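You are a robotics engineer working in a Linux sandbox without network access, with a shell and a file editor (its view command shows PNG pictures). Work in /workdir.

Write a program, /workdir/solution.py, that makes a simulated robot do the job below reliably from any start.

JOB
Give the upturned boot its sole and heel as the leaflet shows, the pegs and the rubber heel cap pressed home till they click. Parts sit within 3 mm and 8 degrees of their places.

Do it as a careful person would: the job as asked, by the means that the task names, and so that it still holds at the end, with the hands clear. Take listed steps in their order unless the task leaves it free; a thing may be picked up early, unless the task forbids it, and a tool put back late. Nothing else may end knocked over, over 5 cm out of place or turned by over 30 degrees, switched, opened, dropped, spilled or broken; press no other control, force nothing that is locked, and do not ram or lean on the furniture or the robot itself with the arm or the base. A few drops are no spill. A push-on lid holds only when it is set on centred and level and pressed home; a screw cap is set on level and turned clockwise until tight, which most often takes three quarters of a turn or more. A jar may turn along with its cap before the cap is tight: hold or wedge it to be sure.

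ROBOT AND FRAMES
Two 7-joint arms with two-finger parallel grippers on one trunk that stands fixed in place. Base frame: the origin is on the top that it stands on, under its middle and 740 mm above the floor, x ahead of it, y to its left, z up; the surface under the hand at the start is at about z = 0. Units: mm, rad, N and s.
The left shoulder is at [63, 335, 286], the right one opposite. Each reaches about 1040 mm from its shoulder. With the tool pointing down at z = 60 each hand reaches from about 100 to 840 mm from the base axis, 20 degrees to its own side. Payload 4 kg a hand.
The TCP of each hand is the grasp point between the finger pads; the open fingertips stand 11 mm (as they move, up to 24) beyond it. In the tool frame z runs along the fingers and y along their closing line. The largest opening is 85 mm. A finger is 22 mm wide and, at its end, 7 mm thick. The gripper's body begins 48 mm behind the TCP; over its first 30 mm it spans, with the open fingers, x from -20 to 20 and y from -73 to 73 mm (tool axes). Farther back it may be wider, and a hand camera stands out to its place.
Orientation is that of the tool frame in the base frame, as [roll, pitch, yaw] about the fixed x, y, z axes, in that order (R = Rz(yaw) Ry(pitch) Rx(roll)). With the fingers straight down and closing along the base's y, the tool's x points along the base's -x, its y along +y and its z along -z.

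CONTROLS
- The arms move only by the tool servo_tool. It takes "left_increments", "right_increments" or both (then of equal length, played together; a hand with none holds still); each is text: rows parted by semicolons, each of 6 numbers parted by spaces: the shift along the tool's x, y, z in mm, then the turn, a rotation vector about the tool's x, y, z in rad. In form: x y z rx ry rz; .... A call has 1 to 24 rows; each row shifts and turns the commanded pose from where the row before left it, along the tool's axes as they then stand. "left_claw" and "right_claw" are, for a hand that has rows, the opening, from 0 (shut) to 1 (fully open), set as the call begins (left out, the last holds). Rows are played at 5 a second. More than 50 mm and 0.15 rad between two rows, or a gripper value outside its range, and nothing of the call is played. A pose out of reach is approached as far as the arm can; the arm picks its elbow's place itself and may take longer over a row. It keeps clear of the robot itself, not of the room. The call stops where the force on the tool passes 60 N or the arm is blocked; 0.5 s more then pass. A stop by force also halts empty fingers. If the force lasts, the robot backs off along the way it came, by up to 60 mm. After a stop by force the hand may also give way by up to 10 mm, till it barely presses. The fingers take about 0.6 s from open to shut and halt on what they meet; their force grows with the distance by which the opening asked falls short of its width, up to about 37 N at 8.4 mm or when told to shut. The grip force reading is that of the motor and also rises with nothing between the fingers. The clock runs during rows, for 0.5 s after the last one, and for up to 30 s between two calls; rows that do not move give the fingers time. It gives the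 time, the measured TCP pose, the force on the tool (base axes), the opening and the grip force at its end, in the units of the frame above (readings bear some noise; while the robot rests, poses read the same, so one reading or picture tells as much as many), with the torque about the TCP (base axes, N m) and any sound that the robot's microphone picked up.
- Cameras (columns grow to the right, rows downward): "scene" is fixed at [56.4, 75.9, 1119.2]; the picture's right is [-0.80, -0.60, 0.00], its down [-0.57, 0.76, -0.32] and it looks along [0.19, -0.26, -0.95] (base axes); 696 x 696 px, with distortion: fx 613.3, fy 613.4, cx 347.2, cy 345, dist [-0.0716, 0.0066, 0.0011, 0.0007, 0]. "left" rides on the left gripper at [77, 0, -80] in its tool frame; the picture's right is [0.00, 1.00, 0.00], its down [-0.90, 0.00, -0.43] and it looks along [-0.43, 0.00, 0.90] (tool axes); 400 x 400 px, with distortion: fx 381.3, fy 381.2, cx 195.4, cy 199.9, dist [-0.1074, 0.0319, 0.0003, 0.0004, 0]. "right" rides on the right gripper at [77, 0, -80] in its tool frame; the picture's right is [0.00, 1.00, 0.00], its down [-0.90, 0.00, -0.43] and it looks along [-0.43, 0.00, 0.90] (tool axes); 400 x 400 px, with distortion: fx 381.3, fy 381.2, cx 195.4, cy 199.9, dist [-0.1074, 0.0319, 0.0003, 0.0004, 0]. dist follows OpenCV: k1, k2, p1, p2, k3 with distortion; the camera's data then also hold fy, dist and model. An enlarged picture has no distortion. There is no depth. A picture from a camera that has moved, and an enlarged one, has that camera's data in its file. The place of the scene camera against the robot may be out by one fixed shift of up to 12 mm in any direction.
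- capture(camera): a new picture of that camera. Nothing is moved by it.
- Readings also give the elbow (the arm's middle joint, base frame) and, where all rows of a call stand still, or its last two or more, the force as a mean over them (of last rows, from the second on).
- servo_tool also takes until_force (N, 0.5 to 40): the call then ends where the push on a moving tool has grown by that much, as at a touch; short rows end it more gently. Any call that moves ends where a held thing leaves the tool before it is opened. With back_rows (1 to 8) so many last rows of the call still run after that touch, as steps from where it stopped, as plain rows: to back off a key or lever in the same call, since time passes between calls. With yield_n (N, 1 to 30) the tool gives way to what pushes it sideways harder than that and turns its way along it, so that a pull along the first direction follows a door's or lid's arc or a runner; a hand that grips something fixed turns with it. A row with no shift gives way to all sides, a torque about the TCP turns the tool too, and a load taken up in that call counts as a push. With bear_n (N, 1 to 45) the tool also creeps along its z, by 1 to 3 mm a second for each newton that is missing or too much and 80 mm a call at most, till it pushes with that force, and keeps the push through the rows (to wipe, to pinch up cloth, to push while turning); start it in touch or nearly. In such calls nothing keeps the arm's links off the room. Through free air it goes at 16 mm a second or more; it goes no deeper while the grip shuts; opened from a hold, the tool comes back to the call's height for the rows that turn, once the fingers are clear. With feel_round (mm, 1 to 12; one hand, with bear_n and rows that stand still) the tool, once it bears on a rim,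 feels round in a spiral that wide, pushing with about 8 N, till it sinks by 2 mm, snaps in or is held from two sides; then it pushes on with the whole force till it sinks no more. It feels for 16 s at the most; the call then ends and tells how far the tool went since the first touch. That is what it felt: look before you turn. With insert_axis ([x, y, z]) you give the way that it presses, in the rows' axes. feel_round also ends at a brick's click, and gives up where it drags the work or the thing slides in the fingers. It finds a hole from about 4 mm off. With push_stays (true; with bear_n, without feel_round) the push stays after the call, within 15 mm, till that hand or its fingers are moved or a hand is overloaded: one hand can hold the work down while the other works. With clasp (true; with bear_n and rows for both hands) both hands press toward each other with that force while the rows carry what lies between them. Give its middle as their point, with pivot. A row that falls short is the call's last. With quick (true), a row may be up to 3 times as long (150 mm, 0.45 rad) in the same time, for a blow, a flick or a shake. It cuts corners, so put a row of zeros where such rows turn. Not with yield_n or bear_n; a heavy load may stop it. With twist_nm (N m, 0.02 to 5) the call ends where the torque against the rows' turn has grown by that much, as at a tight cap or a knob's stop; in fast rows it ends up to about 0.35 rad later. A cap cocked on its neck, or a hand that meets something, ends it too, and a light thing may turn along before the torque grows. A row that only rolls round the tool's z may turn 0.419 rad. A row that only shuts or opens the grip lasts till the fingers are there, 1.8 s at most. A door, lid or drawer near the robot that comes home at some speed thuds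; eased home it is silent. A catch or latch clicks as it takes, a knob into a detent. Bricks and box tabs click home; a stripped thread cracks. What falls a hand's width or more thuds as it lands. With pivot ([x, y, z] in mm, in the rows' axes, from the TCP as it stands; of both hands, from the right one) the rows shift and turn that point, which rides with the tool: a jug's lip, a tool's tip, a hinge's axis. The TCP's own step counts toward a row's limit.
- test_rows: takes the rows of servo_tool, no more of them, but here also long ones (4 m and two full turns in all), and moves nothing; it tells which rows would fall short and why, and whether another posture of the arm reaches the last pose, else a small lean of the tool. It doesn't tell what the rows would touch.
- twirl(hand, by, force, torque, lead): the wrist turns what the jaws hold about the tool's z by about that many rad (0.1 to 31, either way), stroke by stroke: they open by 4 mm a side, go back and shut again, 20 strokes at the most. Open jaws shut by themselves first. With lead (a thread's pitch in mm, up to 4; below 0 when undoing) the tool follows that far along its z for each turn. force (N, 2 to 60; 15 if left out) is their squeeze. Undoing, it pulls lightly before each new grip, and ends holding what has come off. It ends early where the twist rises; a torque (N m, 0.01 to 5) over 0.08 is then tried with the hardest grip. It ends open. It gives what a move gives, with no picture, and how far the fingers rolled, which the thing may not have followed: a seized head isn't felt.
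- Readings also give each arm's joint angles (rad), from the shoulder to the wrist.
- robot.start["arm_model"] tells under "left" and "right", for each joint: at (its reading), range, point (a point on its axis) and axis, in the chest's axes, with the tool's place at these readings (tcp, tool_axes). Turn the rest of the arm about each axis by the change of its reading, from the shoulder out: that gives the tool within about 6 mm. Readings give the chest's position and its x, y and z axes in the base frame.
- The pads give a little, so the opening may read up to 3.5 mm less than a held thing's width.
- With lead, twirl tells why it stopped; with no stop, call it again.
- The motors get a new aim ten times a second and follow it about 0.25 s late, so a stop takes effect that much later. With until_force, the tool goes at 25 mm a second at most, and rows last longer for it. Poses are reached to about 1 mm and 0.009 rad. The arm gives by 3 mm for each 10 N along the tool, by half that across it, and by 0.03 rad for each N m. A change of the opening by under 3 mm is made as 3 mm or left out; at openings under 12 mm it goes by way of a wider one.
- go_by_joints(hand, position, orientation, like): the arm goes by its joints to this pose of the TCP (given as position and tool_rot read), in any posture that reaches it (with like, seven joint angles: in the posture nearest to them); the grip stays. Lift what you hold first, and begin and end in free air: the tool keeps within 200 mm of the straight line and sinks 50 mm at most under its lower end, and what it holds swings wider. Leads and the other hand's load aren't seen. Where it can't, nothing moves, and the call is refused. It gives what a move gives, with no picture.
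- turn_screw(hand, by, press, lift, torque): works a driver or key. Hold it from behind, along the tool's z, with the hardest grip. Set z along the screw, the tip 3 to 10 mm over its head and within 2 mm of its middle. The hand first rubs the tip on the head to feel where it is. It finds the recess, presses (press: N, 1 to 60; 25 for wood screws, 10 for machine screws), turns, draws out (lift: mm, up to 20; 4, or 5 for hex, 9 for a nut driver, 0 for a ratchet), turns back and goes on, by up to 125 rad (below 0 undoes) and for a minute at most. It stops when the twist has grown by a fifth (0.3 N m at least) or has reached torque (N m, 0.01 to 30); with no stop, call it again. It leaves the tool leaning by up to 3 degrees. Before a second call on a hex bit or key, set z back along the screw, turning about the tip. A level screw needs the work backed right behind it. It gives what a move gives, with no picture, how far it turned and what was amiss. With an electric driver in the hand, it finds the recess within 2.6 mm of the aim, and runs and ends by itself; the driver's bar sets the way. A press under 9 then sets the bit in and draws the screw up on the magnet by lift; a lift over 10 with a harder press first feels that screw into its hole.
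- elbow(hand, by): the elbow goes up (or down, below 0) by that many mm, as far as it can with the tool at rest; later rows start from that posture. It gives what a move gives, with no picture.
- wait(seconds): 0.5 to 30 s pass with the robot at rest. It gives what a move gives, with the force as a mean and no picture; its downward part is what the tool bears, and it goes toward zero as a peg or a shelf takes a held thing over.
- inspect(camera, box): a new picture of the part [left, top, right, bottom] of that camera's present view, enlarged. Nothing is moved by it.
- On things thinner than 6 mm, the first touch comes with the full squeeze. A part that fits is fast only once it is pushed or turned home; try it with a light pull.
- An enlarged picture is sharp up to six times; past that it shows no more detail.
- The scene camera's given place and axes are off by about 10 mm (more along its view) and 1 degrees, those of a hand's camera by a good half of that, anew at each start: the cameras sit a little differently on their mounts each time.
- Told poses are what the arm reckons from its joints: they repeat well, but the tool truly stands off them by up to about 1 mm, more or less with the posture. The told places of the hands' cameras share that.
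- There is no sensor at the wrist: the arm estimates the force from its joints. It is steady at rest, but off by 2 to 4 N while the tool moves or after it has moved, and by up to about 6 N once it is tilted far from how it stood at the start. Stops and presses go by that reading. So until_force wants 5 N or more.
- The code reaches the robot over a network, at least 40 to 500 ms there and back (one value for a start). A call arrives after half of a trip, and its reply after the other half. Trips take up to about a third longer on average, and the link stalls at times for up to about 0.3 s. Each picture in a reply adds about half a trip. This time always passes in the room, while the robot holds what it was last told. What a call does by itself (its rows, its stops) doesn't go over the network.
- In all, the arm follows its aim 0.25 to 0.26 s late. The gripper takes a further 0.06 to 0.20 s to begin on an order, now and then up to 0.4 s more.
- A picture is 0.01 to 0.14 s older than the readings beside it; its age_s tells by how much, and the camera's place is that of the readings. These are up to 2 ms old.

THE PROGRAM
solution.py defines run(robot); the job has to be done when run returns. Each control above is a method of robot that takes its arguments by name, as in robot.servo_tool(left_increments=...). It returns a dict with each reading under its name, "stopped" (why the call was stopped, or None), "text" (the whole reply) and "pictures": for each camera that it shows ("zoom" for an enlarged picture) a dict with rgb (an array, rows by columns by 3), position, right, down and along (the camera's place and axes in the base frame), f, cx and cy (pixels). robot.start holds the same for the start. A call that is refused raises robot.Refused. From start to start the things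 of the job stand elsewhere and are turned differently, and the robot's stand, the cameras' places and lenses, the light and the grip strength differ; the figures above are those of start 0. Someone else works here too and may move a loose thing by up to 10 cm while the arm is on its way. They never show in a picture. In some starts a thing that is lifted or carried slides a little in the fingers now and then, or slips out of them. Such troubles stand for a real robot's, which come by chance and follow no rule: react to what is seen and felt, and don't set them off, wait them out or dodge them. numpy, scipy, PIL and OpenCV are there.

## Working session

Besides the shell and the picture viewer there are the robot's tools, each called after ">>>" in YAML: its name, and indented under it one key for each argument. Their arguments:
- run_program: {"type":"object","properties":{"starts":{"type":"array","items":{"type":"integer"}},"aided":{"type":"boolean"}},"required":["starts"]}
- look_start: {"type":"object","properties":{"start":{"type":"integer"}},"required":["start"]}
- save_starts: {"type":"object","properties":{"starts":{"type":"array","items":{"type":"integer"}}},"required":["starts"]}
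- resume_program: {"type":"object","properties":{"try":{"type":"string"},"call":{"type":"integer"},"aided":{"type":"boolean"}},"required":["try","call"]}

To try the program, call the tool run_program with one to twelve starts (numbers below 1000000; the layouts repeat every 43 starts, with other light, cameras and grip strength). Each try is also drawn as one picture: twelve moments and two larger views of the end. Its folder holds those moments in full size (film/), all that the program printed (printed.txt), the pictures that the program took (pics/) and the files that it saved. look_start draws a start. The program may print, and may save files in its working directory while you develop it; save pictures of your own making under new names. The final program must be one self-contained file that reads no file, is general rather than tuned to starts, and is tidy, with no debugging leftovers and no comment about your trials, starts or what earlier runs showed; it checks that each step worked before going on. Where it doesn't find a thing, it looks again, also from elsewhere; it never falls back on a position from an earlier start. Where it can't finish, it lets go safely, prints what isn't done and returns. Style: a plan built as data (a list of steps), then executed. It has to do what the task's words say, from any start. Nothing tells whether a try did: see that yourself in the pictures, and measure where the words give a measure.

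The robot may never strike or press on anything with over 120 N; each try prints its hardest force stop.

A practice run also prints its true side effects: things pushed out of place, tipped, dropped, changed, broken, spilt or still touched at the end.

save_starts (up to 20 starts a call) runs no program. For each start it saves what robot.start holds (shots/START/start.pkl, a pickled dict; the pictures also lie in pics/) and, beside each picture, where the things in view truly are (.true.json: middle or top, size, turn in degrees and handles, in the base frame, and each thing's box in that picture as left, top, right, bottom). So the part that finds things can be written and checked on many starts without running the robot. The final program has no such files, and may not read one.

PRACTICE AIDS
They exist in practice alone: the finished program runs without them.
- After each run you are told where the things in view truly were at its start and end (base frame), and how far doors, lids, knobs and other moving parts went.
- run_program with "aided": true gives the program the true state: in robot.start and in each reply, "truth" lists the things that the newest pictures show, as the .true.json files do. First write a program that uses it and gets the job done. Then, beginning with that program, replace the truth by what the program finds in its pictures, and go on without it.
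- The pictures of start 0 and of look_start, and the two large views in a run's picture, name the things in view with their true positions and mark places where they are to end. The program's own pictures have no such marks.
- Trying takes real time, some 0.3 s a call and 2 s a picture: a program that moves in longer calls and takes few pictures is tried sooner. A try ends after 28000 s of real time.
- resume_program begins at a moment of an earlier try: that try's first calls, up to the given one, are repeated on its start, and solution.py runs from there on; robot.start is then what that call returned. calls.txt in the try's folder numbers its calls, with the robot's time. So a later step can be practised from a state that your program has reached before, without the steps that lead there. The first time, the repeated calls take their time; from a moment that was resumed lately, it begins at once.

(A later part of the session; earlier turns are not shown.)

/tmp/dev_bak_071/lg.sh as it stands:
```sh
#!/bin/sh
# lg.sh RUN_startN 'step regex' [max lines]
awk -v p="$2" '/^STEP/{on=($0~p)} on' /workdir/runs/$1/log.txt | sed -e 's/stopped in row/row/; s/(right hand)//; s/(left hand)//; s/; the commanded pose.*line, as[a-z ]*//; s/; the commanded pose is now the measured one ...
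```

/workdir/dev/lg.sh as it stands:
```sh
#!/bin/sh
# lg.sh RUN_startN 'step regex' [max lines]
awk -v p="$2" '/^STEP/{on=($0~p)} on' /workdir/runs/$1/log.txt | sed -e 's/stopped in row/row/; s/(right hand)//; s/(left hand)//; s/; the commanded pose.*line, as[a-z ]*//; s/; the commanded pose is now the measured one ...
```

>>> run_program:
  starts: [208,209,210,211,212,213,214,215,216,217,265,291]

```text
start 208: the program ran to its end; ended at 685 s after 315 calls; force stops 0; side effects: none; picture: runs/108_start208/film.png
truly, at the start (base frame, mm): leather midsole middle [491.0, 371.0, 14.0], turned 98.0 degrees; rubber outsole middle [258.0, 256.0, 10.0], turned 120.0 degrees; brown heel lift middle [453.0, -348.0, 19.0], turned -97.0 degrees; cream heel lift middle [473.0, -180.0, 19.0], turned -97.0 degrees; red heel lift middle [463.0, -264.0, 19.0], turned -97.0 degrees; steel shank middle [374.0, -169.0, 19.0], turned -97.0 degrees; cork filler middle [364.0, -253.0, 19.0], turned -97.0 degrees; beech peg middle [208.0, -164.0, 21.0], turned -89.0 degrees; beech peg middle [209.0, -204.0, 21.0], turned -89.0 degrees; beech peg middle [209.0, -244.0, 21.0], turned -89.0 degrees; rubber heel cap middle [353.0, -337.0, 21.0], turned -97.0 degrees; leaflet middle [643.0, 58.0, 133.0], turned -92.0 degrees; heel board middle [409.0, -259.0, 9.0], turned -97.0 degrees; peg block middle [209.0, -204.0, 8.0], turned -89.0 degrees
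truly, at the end (base frame, mm): leather midsole middle [318.0, 47.0, 150.0], turned -90.0 degrees; rubber outsole middle [318.0, 47.0, 154.0], turned -90.0 degrees; brown heel lift middle [317.0, 115.0, 154.0], turned -90.0 degrees; cream heel lift middle [317.0, 114.0, 159.0], turned -90.0 degrees; red heel lift middle [317.0, 113.0, 163.0], turned -90.0 degrees; beech peg middle [329.0, 104.0, 152.0], turned -60.0 degrees; rubber heel cap middle [317.0, 113.0, 170.0], turned -90.0 degrees; sole board middle [400.0, 288.0, 14.0], turned -93.0 degrees; leaflet middle [643.0, 58.0, 133.0], turned -92.0 degrees; peg block middle [209.0, -204.0, 8.0], turned -89.0 degrees
rubber outsole: it yields, and has to be taken by its middle @433 | The sole and the heel are fitted. @684

start 209: the program ran to its end; ended at 632 s after 327 calls; force stops 0; side effects: none; picture: runs/108_start209/film.png
truly, at the start (base frame, mm): leather midsole middle [487.0, 73.0, 5.0], turned 93.0 degrees; rubber outsole middle [123.0, 156.0, 9.0], turned -132.0 degrees; brown heel lift middle [452.0, -318.0, 19.0], turned -89.0 degrees; cream heel lift middle [450.0, -148.0, 19.0], turned -89.0 degrees; red heel lift middle [451.0, -233.0, 19.0], turned -89.0 degrees; steel shank middle [350.0, -150.0, 19.0], turned -89.0 degrees; cork filler middle [351.0, -235.0, 19.0], turned -89.0 degrees; beech peg middle [217.0, -71.0, 21.0], turned -103.0 degrees; beech peg middle [208.0, -110.0, 21.0], turned -103.0 degrees; beech peg middle [199.0, -149.0, 21.0], turned -103.0 degrees; rubber heel cap middle [352.0, -320.0, 21.0], turned -89.0 degrees; leaflet middle [641.0, 67.0, 133.0], turned -90.0 degrees; heel board middle [396.0, -235.0, 9.0], turned -89.0 degrees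; spindle middle [396.0, -806.0, 24.0], turned -90.0 degrees
truly, at the end (base frame, mm): leather midsole middle [318.0, 47.0, 150.0], turned -90.0 degrees; rubber outsole middle [317.0, 47.0, 154.0], turned -90.0 degrees; brown heel lift middle [316.0, 115.0, 154.0], turned -90.0 degrees; cream heel lift middle [317.0, 114.0, 159.0], turned -90.0 degrees; red heel lift middle [317.0, 114.0, 163.0], turned -90.0 degrees; beech peg middle [305.0, 104.0, 152.0], turned -135.0 degrees; beech peg middle [329.0, 104.0, 152.0], turned -150.0 degrees; beech peg middle [317.0, 126.0, 152.0], turned -86.0 degrees; rubber heel cap middle [317.0, 113.0, 170.0], turned -91.0 degrees; sole board middle [267.0, 349.0, 14.0], turned -79.0 degrees; peg block middle [208.0, -110.0, 8.0], turned -103.0 degrees; leaflet middle [641.0, 67.0, 133.0], turned -90.0 degrees
rubber outsole: it yields, and has to be taken by its middle @390 | rubber heel cap: the right arm stop: LEFT; the commanded pose is @570 | The sole and the heel are fitted. @632

start 210: the program ran to its end; ended at 579 s after 309 calls; force stops 0; side effects: none; picture: runs/108_start210/film.png
truly, at the start (base frame, mm): leather midsole middle [384.0, 384.0, 17.0], turned 29.0 degrees; rubber outsole middle [168.0, 82.0, 6.0], turned 154.0 degrees; brown heel lift middle [483.0, -279.0, 19.0], turned -86.0 degrees; cream heel lift middle [472.0, -110.0, 19.0], turned -86.0 degrees; red heel lift middle [478.0, -195.0, 19.0], turned -86.0 degrees; steel shank middle [373.0, -117.0, 19.0], turned -86.0 degrees; cork filler middle [378.0, -202.0, 19.0], turned -86.0 degrees; beech peg middle [174.0, -107.0, 21.0], turned -69.0 degrees; beech peg middle [188.0, -144.0, 21.0], turned -69.0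 degrees; beech peg middle [203.0, -182.0, 21.0], turned -69.0 degrees; rubber heel cap middle [383.0, -287.0, 21.0], turned -86.0 degrees; heel board middle [423.0, -199.0, 9.0], turned -86.0 degrees; peg block middle [188.0, -144.0, 8.0], turned -69.0 degrees; leaflet middle [647.0, 69.0, 133.0], turned -89.0 degrees
truly, at the end (base frame, mm): leather midsole middle [317.0, 47.0, 150.0], turned -90.0 degrees; rubber outsole middle [317.0, 47.0, 154.0], turned -90.0 degrees; brown heel lift middle [316.0, 115.0, 154.0], turned -91.0 degrees; cream heel lift middle [317.0, 114.0, 159.0], turned -91.0 degrees; red heel lift middle [317.0, 114.0, 163.0], turned -91.0 degrees; beech peg middle [305.0, 104.0, 152.0], turned -75.0 degrees; beech peg middle [329.0, 104.0, 152.0], turned -105.0 degrees; beech peg middle [317.0, 126.0, 152.0], turned -46.0 degrees; rubber heel cap middle [317.0, 113.0, 170.0], turned -90.0 degrees; sole board middle [292.0, 299.0, 14.0], turned -73.0 degrees; leaflet middle [647.0, 69.0, 133.0], turned -89.0 degrees; peg block middle [188.0, -145.0, 8.0], turned -69.0 degrees; heel board middle [423.0, -199.0, 9.0], turned -86.0 degrees
leather midsole: probe [1.4 0. ] @352 | rubber outsole: it yields, and has to be taken by its middle @379 | The sole and the heel are fitted. @579

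start 211: the program ran to its end; ended at 612 s after 302 calls; force stops 0; side effects: none; picture: runs/108_start211/film.png
truly, at the start (base frame, mm): leather midsole middle [429.0, 346.0, 12.0], turned 7.0 degrees; rubber outsole middle [293.0, 496.0, 17.0], turned 96.0 degrees; brown heel lift middle [453.0, -211.0, 19.0], turned -88.0 degrees; cream heel lift middle [448.0, -41.0, 19.0], turned -88.0 degrees; red heel lift middle [450.0, -127.0, 19.0], turned -88.0 degrees; steel shank middle [348.0, -46.0, 19.0], turned -88.0 degrees; cork filler middle [351.0, -131.0, 19.0], turned -88.0 degrees; beech peg middle [244.0, -14.0, 21.0], turned -83.0 degrees; beech peg middle [249.0, -54.0, 21.0], turned -83.0 degrees; beech peg middle [254.0, -94.0, 21.0], turned -83.0 degrees; rubber heel cap middle [353.0, -215.0, 21.0], turned -88.0 degrees; heel board middle [396.0, -129.0, 9.0], turned -88.0 degrees; leaflet middle [646.0, 160.0, 133.0], turned -90.0 degrees; peg block middle [249.0, -54.0, 8.0], turned -83.0 degrees
truly, at the end (base frame, mm): leather midsole middle [317.0, 146.0, 150.0], turned -90.0 degrees; rubber outsole middle [317.0, 146.0, 154.0], turned -90.0 degrees; brown heel lift middle [316.0, 215.0, 154.0], turned -90.0 degrees; cream heel lift middle [317.0, 214.0, 159.0], turned -90.0 degrees; red heel lift middle [317.0, 214.0, 163.0], turned -90.0 degrees; beech peg middle [305.0, 204.0, 152.0], turned -135.0 degrees; beech peg middle [329.0, 204.0, 152.0], turned -73.0 degrees; beech peg middle [317.0, 226.0, 152.0], turned -60.0 degrees; rubber heel cap middle [317.0, 213.0, 170.0], turned -90.0 degrees; sole board middle [394.0, 432.0, 14.0], turned -80.0 degrees; leaflet middle [646.0, 160.0, 133.0], turned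 -90.0 degrees; peg block middle [249.0, -54.0, 8.0], turned -83.0 degrees
rubber outsole: it yields, and has to be taken by its middle @392 | The sole and the heel are fitted. @611

start 212: the program ran to its end; ended at 616 s after 289 calls; force stops 0; side effects: none; picture: runs/108_start212/film.png
truly, at the start (base frame, mm): leather midsole middle [363.0, 403.0, 25.0], turned -85.0 degrees; rubber outsole middle [196.0, 436.0, 13.0], turned 12.0 degrees; brown heel lift middle [484.0, -172.0, 19.0], turned -89.0 degrees; cream heel lift middle [481.0, -2.0, 19.0], turned -89.0 degrees; red heel lift middle [483.0, -87.0, 19.0], turned -89.0 degrees; steel shank middle [381.0, -5.0, 19.0], turned -89.0 degrees; cork filler middle [383.0, -90.0, 19.0], turned -89.0 degrees; beech peg middle [211.0, -27.0, 21.0], turned -101.0 degrees; beech peg middle [203.0, -66.0, 21.0], turned -101.0 degrees; rubber heel cap middle [384.0, -175.0, 21.0], turned -89.0 degrees; leaflet middle [591.0, 287.0, 133.0], turned -78.0 degrees; sole board middle [308.0, 399.0, 14.0], turned -85.0 degrees; heel board middle [428.0, -89.0, 9.0], turned -89.0 degrees; peg block middle [211.0, -27.0, 8.0], turned -101.0 degrees
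truly, at the end (base frame, mm): leather midsole middle [318.0, 146.0, 150.0], turned -90.0 degrees; rubber outsole middle [318.0, 146.0, 154.0], turned -90.0 degrees; brown heel lift middle [316.0, 215.0, 154.0], turned -90.0 degrees; cream heel lift middle [316.0, 214.0, 159.0], turned -89.0 degrees; red heel lift middle [316.0, 214.0, 163.0], turned -89.0 degrees; beech peg middle [305.0, 204.0, 152.0], turned -135.0 degrees; beech peg middle [329.0, 204.0, 152.0], turned -135.0 degrees; beech peg middle [317.0, 226.0, 152.0], turned -90.0 degrees; rubber heel cap middle [317.0, 213.0, 170.0], turned -90.0 degrees; sole board middle [308.0, 399.0, 14.0], turned -85.0 degrees; leaflet middle [591.0, 287.0, 133.0], turned -78.0 degrees; peg block middle [211.0, -27.0, 8.0], turned -101.0 degrees; heel board middle [428.0, -89.0, 9.0], turned -89.0 degrees
The sole and the heel are fitted. @615

start 213: the program ran to its end; ended at 718 s after 290 calls; force stops 0; side effects: none; picture: runs/108_start213/film.png
truly, at the start (base frame, mm): leather midsole middle [384.0, 190.0, 15.0], turned -115.0 degrees; rubber outsole middle [149.0, 141.0, 10.0], turned 133.0 degrees; brown heel lift middle [477.0, -453.0, 19.0], turned -80.0 degrees; cream heel lift middle [448.0, -286.0, 19.0], turned -80.0 degrees; red heel lift middle [463.0, -371.0, 19.0], turned -80.0 degrees; steel shank middle [350.0, -304.0, 19.0], turned -80.0 degrees; cork filler middle [365.0, -388.0, 19.0], turned -80.0 degrees; beech peg middle [181.0, -328.0, 21.0], turned -112.0 degrees; beech peg middle [166.0, -365.0, 21.0], turned -112.0 degrees; rubber heel cap middle [379.0, -472.0, 21.0], turned -80.0 degrees; leaflet middle [646.0, -135.0, 133.0], turned -89.0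 degrees; heel board middle [409.0, -381.0, 9.0], turned -80.0 degrees; peg block middle [166.0, -365.0, 8.0], turned -112.0 degrees
truly, at the end (base frame, mm): leather midsole middle [318.0, -153.0, 150.0], turned -90.0 degrees; rubber outsole middle [318.0, -153.0, 154.0], turned -90.0 degrees; brown heel lift middle [317.0, -85.0, 154.0], turned -90.0 degrees; cream heel lift middle [317.0, -86.0, 159.0], turned -90.0 degrees; red heel lift middle [318.0, -86.0, 163.0], turned -90.0 degrees; beech peg middle [329.0, -96.0, 152.0], turned -45.0 degrees; rubber heel cap middle [317.0, -87.0, 170.0], turned -90.0 degrees; sole board middle [295.0, 121.0, 14.0], turned -92.0 degrees; leaflet middle [646.0, -135.0, 133.0], turned -89.0 degrees; heel board middle [409.0, -381.0, 9.0], turned -80.0 degrees; peg block middle [166.0, -365.0, 8.0], turned -112.0 degrees
The sole and the heel are fitted. @717

start 214: the program ran to its end; ended at 580 s after 316 calls; force stops 0; side effects: none; picture: runs/108_start214/film.png
truly, at the start (base frame, mm): leather midsole middle [327.0, 120.0, 12.0], turned 5.0 degrees; rubber outsole middle [228.0, 279.0, 12.0], turned -6.0 degrees; brown heel lift middle [478.0, -323.0, 19.0], turned -92.0 degrees; cream heel lift middle [485.0, -154.0, 19.0], turned -92.0 degrees; red heel lift middle [481.0, -239.0, 19.0], turned -92.0 degrees; steel shank middle [385.0, -151.0, 19.0], turned -92.0 degrees; cork filler middle [382.0, -236.0, 19.0], turned -92.0 degrees; beech peg middle [170.0, -157.0, 21.0], turned -79.0 degrees; beech peg middle [178.0, -197.0, 21.0], turned -79.0 degrees; beech peg middle [185.0, -236.0, 21.0], turned -79.0 degrees; rubber heel cap middle [378.0, -320.0, 21.0], turned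 -92.0 degrees; leaflet middle [646.0, 6.0, 133.0], turned -88.0 degrees; heel board middle [427.0, -238.0, 9.0], turned -92.0 degrees
truly, at the end (base frame, mm): leather midsole middle [318.0, -3.0, 150.0], turned -90.0 degrees; rubber outsole middle [318.0, -3.0, 154.0], turned -90.0 degrees; brown heel lift middle [317.0, 65.0, 154.0], turned -90.0 degrees; cream heel lift middle [317.0, 64.0, 159.0], turned -90.0 degrees; red heel lift middle [317.0, 64.0, 163.0], turned -90.0 degrees; steel shank middle [317.0, 10.0, 145.0], turned -90.0 degrees; beech peg middle [305.0, 54.0, 152.0], turned -75.0 degrees; beech peg middle [329.0, 54.0, 152.0], turned -60.0 degrees; beech peg middle [317.0, 76.0, 152.0], turned -90.0 degrees; rubber heel cap middle [317.0, 63.0, 170.0], turned -90.0 degrees; sole board middle [347.0, 282.0, 14.0], turned -74.0 degrees; leaflet middle [646.0, 6.0, 133.0], turned -88.0 degrees; peg block middle [178.0, -196.0, 8.0], turned -79.0 degrees; heel board middle [427.0, -238.0, 9.0], turned -92.0 degrees
rubber outsole: it yields, and has to be taken by its middle @387 | The sole and the heel are fitted. @580

start 215: the program ran to its end; ended at 593 s after 306 calls; force stops 0; side effects: none; picture: runs/108_start215/film.png
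truly, at the start (base frame, mm): leather midsole middle [363.0, 218.0, 14.0], turned -173.0 degrees; rubber outsole middle [132.0, 94.0, 9.0], turned -108.0 degrees; brown heel lift middle [479.0, -531.0, 19.0], turned -86.0 degrees; cream heel lift middle [467.0, -361.0, 19.0], turned -86.0 degrees; red heel lift middle [473.0, -447.0, 19.0], turned -86.0 degrees; steel shank middle [368.0, -370.0, 19.0], turned -86.0 degrees; cork filler middle [374.0, -455.0, 19.0], turned -86.0 degrees; beech peg middle [208.0, -355.0, 21.0], turned -78.0 degrees; beech peg middle [216.0, -394.0, 21.0], turned -78.0 degrees; beech peg middle [224.0, -433.0, 21.0], turned -78.0 degrees; rubber heel cap middle [380.0, -539.0, 21.0], turned -86.0 degrees; heel board middle [419.0, -451.0, 9.0], turned -86.0 degrees; leaflet middle [630.0, -61.0, 133.0], turned -85.0 degrees; peg block middle [216.0, -394.0, 8.0], turned -78.0 degrees
truly, at the end (base frame, mm): leather midsole middle [318.0, -153.0, 150.0], turned -90.0 degrees; rubber outsole middle [318.0, -153.0, 154.0], turned -90.0 degrees; brown heel lift middle [317.0, -85.0, 154.0], turned -91.0 degrees; cream heel lift middle [316.0, -86.0, 159.0], turned -91.0 degrees; red heel lift middle [317.0, -86.0, 163.0], turned -90.0 degrees; beech peg middle [329.0, -96.0, 152.0], turned -30.0 degrees; rubber heel cap middle [317.0, -87.0, 170.0], turned -90.0 degrees; leaflet middle [630.0, -61.0, 133.0], turned -85.0 degrees; sole board middle [273.0, 159.0, 14.0], turned -97.0 degrees; peg block middle [216.0, -394.0, 8.0], turned -78.0 degrees
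rubber outsole: it yields, and has to be taken by its middle @403 | The sole and the heel are fitted. @593

start 216: the program ran to its end; ended at 654 s after 315 calls; force stops 0; side effects: none; picture: runs/108_start216/film.png
truly, at the start (base frame, mm): leather midsole middle [169.0, 267.0, 5.0], turned 91.0 degrees; rubber outsole middle [159.0, 77.0, 12.0], turned -169.0 degrees; brown heel lift middle [436.0, -297.0, 19.0], turned -91.0 degrees; cream heel lift middle [438.0, -128.0, 19.0], turned -91.0 degrees; red heel lift middle [437.0, -213.0, 19.0], turned -91.0 degrees; steel shank middle [338.0, -128.0, 19.0], turned -91.0 degrees; cork filler middle [337.0, -213.0, 19.0], turned -91.0 degrees; rubber heel cap middle [336.0, -297.0, 21.0], turned -91.0 degrees; leaflet middle [559.0, 231.0, 133.0], turned -88.0 degrees; heel board middle [382.0, -213.0, 9.0], turned -91.0 degrees
truly, at the end (base frame, mm): leather midsole middle [268.0, 97.0, 150.0], turned -90.0 degrees; rubber outsole middle [268.0, 96.0, 154.0], turned -90.0 degrees; brown heel lift middle [266.0, 165.0, 154.0], turned -90.0 degrees; cream heel lift middle [266.0, 164.0, 159.0], turned -90.0 degrees; red heel lift middle [266.0, 164.0, 163.0], turned -90.0 degrees; beech peg middle [255.0, 154.0, 152.0], turned -105.0 degrees; beech peg middle [279.0, 154.0, 152.0], turned -45.0 degrees; beech peg middle [267.0, 176.0, 152.0], turned -44.0 degrees; rubber heel cap middle [267.0, 163.0, 170.0], turned -90.0 degrees; sole board middle [327.0, 367.0, 14.0], turned -90.0 degrees; leaflet middle [559.0, 231.0, 133.0], turned -88.0 degrees; peg block middle [211.0, -74.0, 8.0], turned -77.0 degrees
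rubber outsole: it yields, and has to be taken by its middle @420 | The sole and the heel are fitted. @654

start 217: the program ran to its end; ended at 665 s after 303 calls; force stops 0; side effects: none; picture: runs/108_start217/film.png
truly, at the start (base frame, mm): leather midsole middle [176.0, 141.0, 10.0], turned -127.0 degrees; rubber outsole middle [415.0, -115.0, 6.0], turned -104.0 degrees; brown heel lift middle [469.0, -479.0, 19.0], turned -81.0 degrees; cream heel lift middle [443.0, -312.0, 19.0], turned -81.0 degrees; red heel lift middle [456.0, -396.0, 19.0], turned -81.0 degrees; steel shank middle [345.0, -328.0, 19.0], turned -81.0 degrees; cork filler middle [358.0, -412.0, 19.0], turned -81.0 degrees; beech peg middle [230.0, -381.0, 21.0], turned -74.0 degrees; beech peg middle [242.0, -419.0, 21.0], turned -74.0 degrees; rubber heel cap middle [371.0, -496.0, 21.0], turned -81.0 degrees; leaflet middle [647.0, -154.0, 133.0], turned -89.0 degrees; heel board middle [402.0, -405.0, 9.0], turned -81.0 degrees; peg block middle [230.0, -381.0, 8.0], turned -74.0 degrees; sole board middle [314.0, 136.0, 14.0], turned -92.0 degrees
truly, at the end (base frame, mm): leather midsole middle [318.0, -153.0, 150.0], turned -90.0 degrees; rubber outsole middle [318.0, -153.0, 154.0], turned -90.0 degrees; brown heel lift middle [316.0, -86.0, 154.0], turned -90.0 degrees; cream heel lift middle [316.0, -86.0, 159.0], turned -90.0 degrees; red heel lift middle [317.0, -86.0, 163.0], turned -90.0 degrees; cork filler middle [321.0, -191.0, 150.0], turned -90.0 degrees; beech peg middle [317.0, -74.0, 152.0], turned -76.0 degrees; beech peg middle [329.0, -96.0, 152.0], turned -30.0 degrees; rubber heel cap middle [317.0, -87.0, 170.0], turned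 -90.0 degrees; sole board middle [314.0, 136.0, 14.0], turned -92.0 degrees; leaflet middle [647.0, -154.0, 133.0], turned -89.0 degrees; peg block middle [230.0, -380.0, 8.0], turned -74.0 degrees; heel board middle [402.0, -405.0, 9.0], turned -81.0 degrees
rubber outsole: it yields, and has to be taken by its middle @440 | The sole and the heel are fitted. @665

start 265: the program ran to its end; ended at 686 s after 368 calls; force stops 0; side effects: none; picture: runs/108_start265/film.png
truly, at the start (base frame, mm): leather midsole middle [187.0, 153.0, 9.0], turned -152.0 degrees; rubber outsole middle [-169.0, 74.0, 11.0], turned -152.0 degrees; brown heel lift middle [460.0, -108.0, 19.0], turned -42.0 degrees; cream heel lift middle [333.0, 4.0, 19.0], turned -42.0 degrees; red heel lift middle [397.0, -52.0, 19.0], turned -42.0 degrees; steel shank middle [268.0, -71.0, 19.0], turned -42.0 degrees; cork filler middle [332.0, -127.0, 19.0], turned -42.0 degrees; rubber heel cap middle [395.0, -184.0, 21.0], turned -42.0 degrees; leaflet middle [354.0, 272.0, 133.0], turned -45.0 degrees; heel board middle [362.0, -94.0, 9.0], turned -42.0 degrees; peg block middle [106.0, -145.0, 8.0], turned -33.0 degrees
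truly, at the end (base frame, mm): leather midsole middle [121.0, 46.0, 150.0], turned -45.0 degrees; rubber outsole middle [121.0, 45.0, 154.0], turned -45.0 degrees; brown heel lift middle [72.0, 93.0, 154.0], turned -45.0 degrees; cream heel lift middle [72.0, 93.0, 159.0], turned -45.0 degrees; red heel lift middle [73.0, 93.0, 163.0], turned -45.0 degrees; beech peg middle [71.0, 77.0, 152.0], turned -138.0 degrees; beech peg middle [89.0, 94.0, 152.0], turned 31.0 degrees; beech peg middle [64.0, 101.0, 152.0], turned -15.0 degrees; rubber heel cap middle [73.0, 92.0, 170.0], turned -45.0 degrees; leaflet middle [354.0, 272.0, 133.0], turned -45.0 degrees; sole board middle [-122.0, 215.0, 14.0], turned -34.0 degrees; peg block middle [106.0, -145.0, 8.0], turned -33.0 degrees; heel board middle [362.0, -94.0, 9.0], turned -42.0 degrees
peg 1: press @133 | peg 2: press @224 | peg 3: probe [1.4 0. ] @276 | leather midsole: probe [1.4 0. ] @418 | rubber outsole: it yields, and has to be taken by its middle @471 | The sole and the heel are fitted. @686

start 291: the program ran to its end; ended at 873 s after 394 calls; force stops 0; side effects: none; picture: runs/108_start291/film.png
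truly, at the start (base frame, mm): leather midsole middle [195.0, 142.0, 9.0], turned -131.0 degrees; rubber outsole middle [-137.0, 183.0, 18.0], turned 46.0 degrees; brown heel lift middle [494.0, -118.0, 19.0], turned -51.0 degrees; cream heel lift middle [387.0, 14.0, 19.0], turned -51.0 degrees; red heel lift middle [441.0, -53.0, 19.0], turned -51.0 degrees; steel shank middle [310.0, -50.0, 19.0], turned -51.0 degrees; cork filler middle [364.0, -116.0, 19.0], turned -51.0 degrees; beech peg middle [197.0, -155.0, 21.0], turned -44.0 degrees; rubber heel cap middle [416.0, -182.0, 21.0], turned -51.0 degrees; heel board middle [399.0, -87.0, 9.0], turned -51.0 degrees; leaflet middle [263.0, 358.0, 133.0], turned -44.0 degrees; peg block middle [168.0, -127.0, 8.0], turned -44.0 degrees
truly, at the end (base frame, mm): leather midsole middle [120.0, 45.0, 150.0], turned -46.0 degrees; rubber outsole middle [118.0, 43.0, 154.0], turned -48.0 degrees; brown heel lift middle [72.0, 93.0, 154.0], turned -47.0 degrees; cream heel lift middle [72.0, 93.0, 159.0], turned -46.0 degrees; red heel lift middle [72.0, 92.0, 163.0], turned -46.0 degrees; beech peg middle [89.0, 94.0, 152.0], turned 13.0 degrees; beech peg middle [65.0, 101.0, 152.0], turned -30.0 degrees; rubber heel cap middle [73.0, 92.0, 170.0], turned -45.0 degrees; leaflet middle [263.0, 358.0, 133.0], turned -44.0 degrees; sole board middle [-128.0, 196.0, 14.0], turned -29.0 degrees; peg block middle [167.0, -127.0, 8.0], turned -44.0 degrees
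steel shank: settle True @269 | rubber outsole: it was not found @555 | refused @599x5 | rubber outsole: the right hand did not get where it was sent @617 | rubber outsole: it yields, and has to be taken by its middle @665 | The sole and the heel are fitted. @872
```

```bash
cd /workdir; cat dev/lf.sh; grep -n "STEP" runs/108_start291/log.txt; dev/lf.sh 108_start291 'alignment' 1 80
```

```text
#!/bin/sh
# lf.sh RUN 'step' from to : condensed log
/workdir/dev/lg.sh $1 "$2" 2000 220 | sed -E 's/err \[[^]]*\]//; s/moved.*//; s/stopped (in row [0-9]+)? ?:/STOP/' | grep -v "opening.: 85\| route " | awk '/ fit/{n++; last=$0; next} {if(n)print "  [" n "]" last; n=0; print}' | sed -E "s/\{'opening': ([0-9.]+)\}/o\1/; s/ +/ /g" | cut -c1-120 | sed -n "${3:-1},${4:-80}p"
27:STEP peg 1 call 30
51:STEP peg 2 call 55
74:STEP peg 3 call 76
98:STEP steel shank call 99
128:STEP cork filler call 128
150:STEP leather midsole call 150
176:STEP rubber outsole call 174
323:STEP brown heel lift call 298
346:STEP cream heel lift call 319
369:STEP red heel lift call 340
392:STEP alignment of the soles call 361
398:STEP rubber heel cap call 366
STEP alignment of the soles call 361
 r reach t828 #362 [144.3 21.9 212.5] w56.3/0 F[-1. -1. 0.] head pan, tilt: [0.265, 1.201]
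 r line t832 #364 [144.3 21.9 167.5] w64.8/17 F[-0. -2. 2.] o62.8 head pan, tilt: [0.265, 1.201]
 r line t833 #365 [144.3 21.9 167.5] w74.0/0 F[-0. -1. -1.] o73.8 head pan, tilt: [0.265, 1.201]
 r line t834 #366 [144.3 21.9 212.5] w74.0/0 F[ 1. -1. -0.] head pan, tilt: [0.265, 1.201]
```

View /workdir/runs/108_start291/film.png

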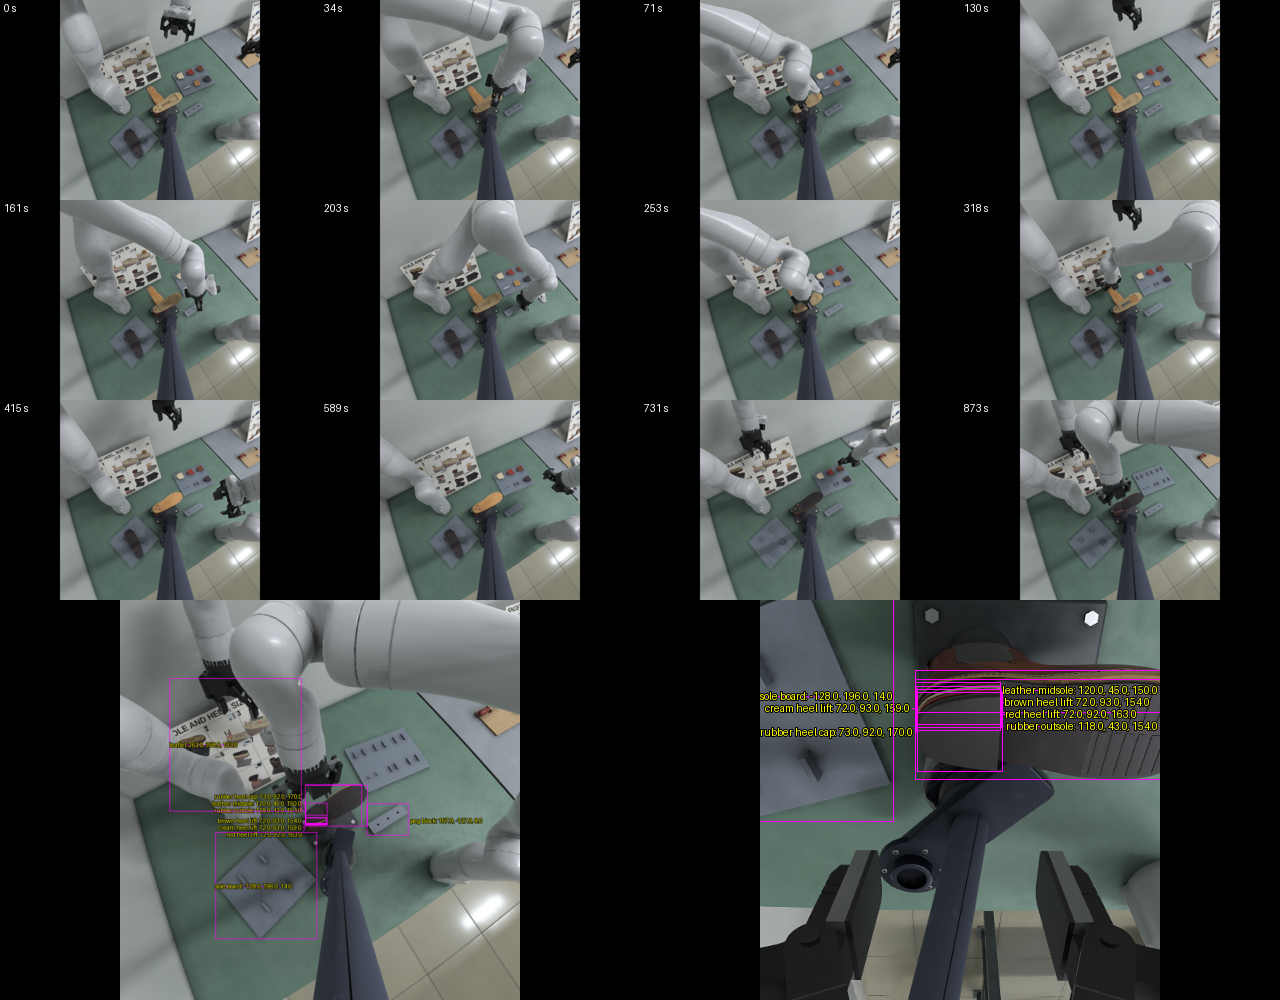

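```bash
cd /workdir; sed -n 392,440p runs/108_start291/log.txt | cut -c1-230; sed -n 360,400p runs/108_start291/calls.txt | cut -c1-200; ls runs/108_start291 runs/108_start291/pics | tail -30
```

```text
STEP alignment of the soles call 361
  r reach t828 #362 [144.3  21.9 212.5] err [-0.34  0.17 -0.31 -0.09 -0.17 -0.12] w56.3/0 F[-1. -1.  0.]   head pan, tilt: [0.265, 1.201]
  r line t830 #363 [144.3  21.9 167.5] err [ 0.09 -0.11  0.69 -0.21 -0.11 -0.24] w85.1/0 F[-0. -2.  0.] {'opening': 85.0, 'until_force': 8.0}  head pan, tilt: [0.265, 1.201]
  r line t832 #364 [144.3  21.9 167.5] err [ 0.23 -0.4  -0.61 -0.09 -0.17 -0.24] w64.8/17 F[-0. -2.  2.] {'opening': 62.8}  head pan, tilt: [0.265, 1.201]
  r line t833 #365 [144.3  21.9 167.5] err [ 0.02 -0.18  0.39 -0.09 -0.17 -0.24] w74.0/0 F[-0. -1. -1.] {'opening': 73.8}  head pan, tilt: [0.265, 1.201]
  r line t834 #366 [144.3  21.9 212.5] err [ 0.23  0.17 -0.51  0.02 -0.17 -0.24] w74.0/0 F[ 1. -1. -0.]   head pan, tilt: [0.265, 1.201]
STEP rubber heel cap call 366
  r reach t838 #367 [ 391.8 -178.   126.3] err [-0.42 -0.11  0.6   0.01 -0.23  0.08] w74.0/0 F[-0. -0.  0.]   head pan, tilt: [0.265, 1.201]
  r line t839 #368 [ 391.8 -178.   126.3] err [-0.42 -0.11  0.6   0.01 -0.23  0.08] w84.8/0 F[-0. -0.  0.] {'opening': 85.0}  head pan, tilt: [0.265, 1.201]
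   fit86 CAP p[94] (408.13 -172.31 16.42 | 0.05 0.17 -51.04) sup 0.95 moved [-0.18  0.1  -0.61  0.05  0.17 -3.04]
   fit87 CAP p[95] (408.11 -172.31 15.76 | 0.36 0.75 -51.00) sup 0.98 moved [ 0.05 -0.04 -0.79  0.31  0.58  0.05]
  grip right (12.71 -0.57 24.06 | 180.00 10.00 90.00) pitch -10 cost 0.0 side 1 cpu 0.1
  r line t842 #371 [ 391.8 -178.   126.3] err [-0.16 -0.18 -0.48  0.01 -0.23  0.08] w56.0/0 F[-1. -1. -0.] {'opening': 56.0}  head pan, tilt: [0.265, 1.201]
  r reach t848 #372 [ 422.  -178.6   84. ] err [ 0.17  0.15 -0.02 -0.18 -0.1  -0.17] w56.0/0 F[-0. -3. -0.]   head pan, tilt: [0.265, 1.201]
   fit88 CAP p[95, 96] (408.40 -172.48 17.17 | -0.29 0.17 -51.08) sup 0.96 moved [ 0.23  0.19  1.54 -0.65 -0.57 -0.08]
  r line t849 #374 [ 419.5 -180.1   64.8] err [-0.19 -0.36 -0.06 -0.13  0.26 -0.23] w56.0/0 F[ 1. -2.  1.] {'until_force': 15.0}  head pan, tilt: [0.265, 1.201]
  r line t851 #375 [ 416.1 -182.7   41.2] err [-0.02 -0.05  0.2   0.1  -0.08 -0.23] w56.0/0 F[-1.  0.  1.] {'until_force': 8.0}  head pan, tilt: [0.265, 1.201]
  r line t853 #376 [ 416.1 -182.7   41.2] err [-0.34  0.11 -0.04  0.1  -0.08 -0.23] w44.8/39 F[-0.  0.  2.] {'opening': 27.0}  head pan, tilt: [0.265, 1.201]
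  r line t855 #377 [ 416.1 -182.7   86.2] err [ 0.42  0.32  0.02  0.1  -0.08 -0.23] w44.8/38 F[-0. -0.  0.]   head pan, tilt: [0.265, 1.201]
   fit89 None p[97] (408.55 -172.70 61.56 | -0.57 0.36 -51.03) sup 0.95 moved [-0.1  -0.51 -0.37 -0.19  0.13  0.03]
  r reach t858 #379 [ 73.4  91.4 213.9] err [-0.03 -0.51 -0.22 -0.02  0.01  0.13] w44.8/39 F[ 2. -1. -1.]   head pan, tilt: [0.265, 1.201]
   fit90 None p[98] (63.98 100.88 188.93 | -0.10 -0.12 -45.00) sup 0.93 moved [-0.04 -0.3  -0.35 -0.15 -0.08  0.15]
  r line t860 #381 [ 73.6  91.4 197.4] err [-0.21  0.1   0.25 -0.23 -0.21  0.03] w46.8/39 F[-0. -0.  1.] {'until_force': 10.0}  head pan, tilt: [0.265, 1.201]
  r line t862 #382 [ 73.6  91.4 187.4] err [-1.27 -0.61 -3.42 -0.   -0.1  -0.02] w46.8/38 F[-1. -2.  7.] {'until_force': 8.0}  head pan, tilt: [0.265, 1.201]
  depth 3.4
  r line t863 #383 [ 73.6  91.4 188.6] err [-1.07 -0.61 -2.24 -0.12 -0.21  0.03] w46.8/39 F[-1. -2.  5.] {'until_force': 20.0}  head pan, tilt: [0.265, 1.201]
  r line t864 #384 [ 73.6  89.9 186.2] err [-0.56 -1.31 -4.66  0.23  0.13 -0.02] w46.8/39 F[-1.  0.  9.] {'until_force': 20.0}  head pan, tilt: [0.265, 1.201]
  r line t865 #385 [ 73.5  89.2 183.8] err [-0.49 -1.74 -6.19  0.15  0.02 -0.14] w46.8/39 F[-1.  0. 13.] {'until_force': 20.0}  head pan, tilt: [0.265, 1.201] heard: snap
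  r line t867 #386 [ 73.6  91.4 190. ] err [-1.01 -0.25  0.17  0.05  0.02 -0.02] w46.8/38 F[-2. -2.  2.]   head pan, tilt: [0.265, 1.201]
  r line t869 #387 [ 73.6  91.4 190. ] err [-0.14  0.17  0.23  0.05 -0.1  -0.02] w55.6/0 F[-0. -0.  1.] {'opening': 56.0}  head pan, tilt: [0.265, 1.201]
  r line t870 #388 [ 73.6  91.4 235. ] err [-0.56  0.24 -0.11  0.15  0.02 -0.14] w55.6/0 F[ 0. -0. -0.]   head pan, tilt: [0.265, 1.201]
  r line t873 #389 [ 73.6  91.4 295. ] err [-0.65  0.17 -0.19  0.04  0.02 -0.08] w55.6/0 F[-0.  0.  0.] {'until_force': 10.0}  head pan, tilt: [0.265, 1.201]
>>> The sole and the heel are fitted.
360 822.4 s servo_tool
361 822.4 s inspect
362 827.8 s go_by_joints
363 830.1 s servo_tool
364 831.7 s servo_tool
365 833.2 s servo_tool
366 834.4 s servo_tool
367 837.5 s go_by_joints
368 839.0 s servo_tool
369 839.1 s capture
370 839.5 s inspect
371 841.7 s servo_tool
372 847.5 s go_by_joints
373 847.5 s inspect
374 849.1 s servo_tool
375 851.3 s servo_tool
376 853.1 s servo_tool
377 854.9 s servo_tool
378 854.9 s inspect
379 858.5 s go_by_joints
380 858.5 s inspect
381 860.1 s servo_tool
382 862.1 s servo_tool
383 862.9 s servo_tool
384 864.0 s servo_tool
385 865.3 s servo_tool
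386 867.1 s servo_tool
387 868.6 s servo_tool
388 869.8 s servo_tool
389 872.7 s servo_tool
376_zoom.json
376_zoom.png
381_zoom.json
381_zoom.png
384_zoom.json
384_zoom.png
390_zoom.json
390_zoom.png
393_right.json
393_right.png
394_zoom.json
394_zoom.png
397_zoom.json
397_zoom.png
402_zoom.json
402_zoom.png
406_zoom.json
406_zoom.png
412_zoom.json
412_zoom.png
420_right.json
420_right.png
421_zoom.json
421_zoom.png
424_zoom.json
424_zoom.png
429_zoom.json
429_zoom.png
432_zoom.json
432_zoom.png
```

```bash
cd /workdir; cat dev/x_debug.py; cat dev/dv2.py | head -60; cat dev/off.py
```

```text
# ---- development harness
import warnings as _w; _w.simplefilter('ignore')
import pickle as _pk, time as _time, traceback as _tb, builtins as _bi
np.set_printoptions(linewidth=200, suppress=True, precision=2)
_log=open('log.txt','w'); _state={'t':0,'calls':0}; _sum=[]
def log(*a): _bi.print(*a,file=_log); _log.flush()
_msgs={}
def print(*a):
    log('>>>',*a); m=' '.join(map(str,a)).replace('fitting the ','').replace('was stopped on its way: stopped','stop').replace('the held thing left the tool','LEFT').replace(' (right hand)','').replace(' (left hand)','')
    if 'returned False' not in m: _msgs.setdefault(m[:64] if 'File' not in m else m[-300:],[]).append(int(_state['t']))
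def show(T): return '(%.2f %.2f %.2f | %.2f %.2f %.2f)'%(*T[:3,3],*np.degrees(Rotation.from_matrix(T[:3,:3]).as_euler('xyz')))
_NAME={id(v):k for k,v in list(globals().items()) if isinstance(v,(Plate,Peg))}
_pics=[]; _fits=[]; _rooms=[]
_pinit=Picture.__init__
def _init(self,data,lens,tool=None,width=None,*a,**k):
    _pinit(self,data,lens,tool,width,*a,**k); self.n=len(_pics)
    _pics.append(dict(data=data,tool=tool,width=width,error=lens.error.copy(),hue=lens.table_hue.copy()))
Picture.__init__=_init
_fit=fit
def fit(shape,picture,guess,guess_doubt,*a,**k):
    f=_fit(shape,picture,guess,guess_doubt,*a,**k)
    _fits.append((_NAME.get(id(shape)),[p.n for p in picture],guess,guess_doubt,tuple(f),[p.lens.error.copy() for p in picture],a[0] if a else 4))
    g=gap(guess@move(*shape.middle),f.pose@move(*shape.middle))
    log('   fit%d %s p%s %s sup %.2f moved %s'%(len(_fits)-1,_NAME.get(id(shape)),[p.n for p in picture],show(f.pose),f.support,g*[1,1,1,57.3,57.3,57.3]))
    return f
_call=Arm.call
def _c(self,control,**a):
    try: r=_call(self,control,**a)
    except Refusal as e:
        print('refused'); log('  REFUSED',e,show(self.tool),self.angles,{k:np.round(v,2) for k,v in a.items() if k in ('position','orientation','like')}); raise
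    self._last=(control,a,r); _state['t']=r['t']; _state['calls']+=1; return r
Arm.call=_c
def _wrap(name):
    f=getattr(Arm,name)
    def g(self,target,*a,**k):
        try: return f(self,target,*a,**k)
        finally:
            if hasattr(self,'_last'):
                c,aa,r=self._last; e=gap(target,self.tool)
                extra=' '.join(l for l in r['text'].split('\n') if not l.startswith(('left_','right_','left joints','right joints','chest','t:','stopped')))
                log('  %s %s t%.0f #%d %s err %s w%.1f/%.0f F%s %s %s %s'%(self.name[0],name,r['t'],_state['calls']+len(_pics)-2,target[:3,3].round(1),e*[1,1,1,57.3,57.3,57.3],self.width,r[self.name+'_grip_force'],np.round(r[self.name+'_ft_force']),{a:(round(float(b),1) if np.isscalar(b) else '') for a,b in k.items() if a!='rest'} or '',(r['stopped'] or '')[:150],extra))
    setattr(Arm,name,g)
_wrap('line'); _wrap('reach')
_route=Arm.route
def _ro(self,target):
    t=_time.time(); r=_route(self,target)
    if r is None or len(r)>3 or _time.time()-t>2: log('   route',self.name,r and len(r),'cpu %.1f'%(_time.time()-t))
    if r is None: _pk.dump((dict(vars(self.room)),{a.name:(a.aim,a.angles,a.width,a.load) for a in (self,self.other)},self.name,target),open('noroute%d.pkl'%min(len(_rooms),3),'wb')); _rooms.append(0)
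    return r
Arm.route=_ro
def _dumpstate(b,name):
    st=dict(call=_state['calls']+len(_pics)-2+_state.get('offset',0),room=dict(vars(b.room)),boots=b.boots,active=b.active.name,unseen=b.unseen,
        overviews=[(_pics[p.n]['data'],'left' if p.lens is b.left.lens else 'right',p.tool,p.width,p.clear.astype(np.float16)) for p in b.overviews],
        arms={n:dict(aim=a.aim,barred=a.barred,lens=dict(vars(a.lens))) for n,a in b.arms.items()})
    _states[name]=st; return st['call']
_states={}
_finit=Fitter.__init__
def _fi(self,bench,step):
    log('STEP',step.name,'call',_dumpstate(bench,step.name)); _finit(self,bench,step)
Fitter.__init__=_fi
def _fa(_f):
    def g(self):
        r=_f(self)
        if not r: print(self.step.name+': attempt returned False')
        return r
    return g
PLAN=[s._replace(work=_fa(s.work)) for s in PLAN]
_fin=Fitter.feel_in
def _fe(self,seat):
    p=_fin(self,seat); d=(p-seat)[:2,3]; log('  depth %.1f'%(seat[2,3]+self.step.entry-(self.arm.tool@self.held)[2,3]))
    if length(d)>0: print(self.step.name+': probe %s'%d.round(1))
    return p
Fitter.feel_in=_fe
_cg=Fitter.choose_grip
def _cgw(self):
    t=_time.time(); out=_cg(self); out and log('  grip',out[0].name,show(out[1].tool),'pitch',out[1].pitch,'cost %.1f'%out[1].cost,'side',self.found.side,'cpu %.1f'%(_time.time()-t)); return out
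Fitter.choose_grip=_cgw
for _n in ('set_down','press','drag_out'):
    def _w(self,_f=getattr(Fitter,_n),_n=_n):
        print(self.step.name+': '+_n); return _f(self)
    setattr(Fitter,_n,_w)
_se=Fitter.settle
def _sew(self):
    r=_se(self)
    if self.step.rim: print(self.step.name+': settle %s'%r)
    return r
Fitter.settle=_sew
class _Proxy:
    def __init__(s,robot,start): s._r=robot; s.start=start
    def __getattr__(s,k): return getattr(s._r,k)
def restore(robot,run,name):
    states,start=_pk.load(open(f'/workdir/runs/{run}/states.pkl','rb')); st=states[name]
    b=Bench(_Proxy(robot,start)); vars(b.room).update(st['room']); b.boots=st['boots']; b.active=b.arms[st['active']]; b.unseen=st['unseen']
    for n,a in b.arms.items():
        if n+'_position' in robot.start: a.read(robot.start)
        a.aim=st['arms'][n]['aim']; a.barred=st['arms'][n]['barred']; vars(a.lens).update(st['arms'][n]['lens'])
    for data,n,tool,width,clear in st['overviews']:
        p=Picture(data,b.arms[n].lens,tool,width); p.clear=np.float32(clear); b.overviews.append(p)
    for a in b.arms.values(): a.call('wait',seconds=0.5)
    _state['start']=start
    return b,PLAN[[s.name for s in PLAN].index(name):]
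def auto(robot,*runs):
    best=[]
    for run in runs:
        states,start=_pk.load(open(f'/workdir/runs/{run}/states.pkl','rb'))
        for name,st in states.items():
            best.append((sum(length(np.array(robot.start[n+'_position'])-st['arms'][n]['aim'][:3,3]) for n in ('left','right') if n+'_position' in robot.start),run,name))
    d,run,name=min(best); _bi.print(run,name,round(d,1))
    return restore(robot,run,name)
ATTEMPTS=12
def _tr(f):
    def g(*a):
        try: return f(*a)
        except (ValueError,IndexError,cv2.error): print('EXC '+_tb.format_exc()[-500:]); raise
    return g
_persist=persist
def persist(name,attempt,*a): return _persist(name,_tr(attempt),*a)
_run=globals().get('experiment',run)
def run(robot):
    t=_time.time()
    try: _run(robot)
    except Exception: print(_tb.format_exc()[-700:])
    _pk.dump((_pics,_fits),open('debug.pkl','wb')); _pk.dump((_states,_state.get('start',dict(robot.start))),open('states.pkl','wb')); _bi.print(' | '.join('%s @%d%s'%(m,ts[0],'x%d'%len(ts) if len(ts)>1 else '') for m,ts in _msgs.items()))
from dv import *
# dv2.py run:fit run:pN ...  (brightened)
ims=[]; cache={}
for a in sys.argv[1:]:
    run,k=a.split(':'); P,F=cache.setdefault(run,None) or load(run); cache[run]=(P,F)
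    if k[0]=='p': im=pic(P,int(k[1:])).rgb*1.2
    else:
        name,n,g,gd,f,e=F[int(k)][:6]; p=pic(P,n[-1],e[-1]); p.rgb=255*(p.rgb/255)**0.6; im=drawn(p,globals()[name or 'OUTSOLE'],f[0])
    im=np.ascontiguousarray(im); cv2.putText(im,a[4:],(3,16),0,0.5,(255,0,0),1); ims.append(im)
sheet(ims,'/workdir/pics/a.png',min(4,len(ims)),380,1)
from dv import *
class Fake:
    class Refused(Exception): pass
    def __init__(s,start): s.start=start
def bench_at(run,name):
    states,start=pickle.load(open(f'/workdir/runs/{run}/states.pkl','rb')); st=states[name]
    b=Bench(Fake(start)); vars(b.room).update(st['room']); b.boots=st['boots']; b.active=b.arms[st['active']]; b.unseen=st['unseen']
    for n,a in b.arms.items():
        a.aim=a.tool=st['arms'][n]['aim']; vars(a.lens).update(st['arms'][n]['lens']); s=a.linkage.solve(a.aim); a.angles=a.angles if s is None else s
    return b
def put(a,tool,width=None):
    a.aim=a.tool=tool; a.angles=a.linkage.solve(tool); a.width=width or a.width
```

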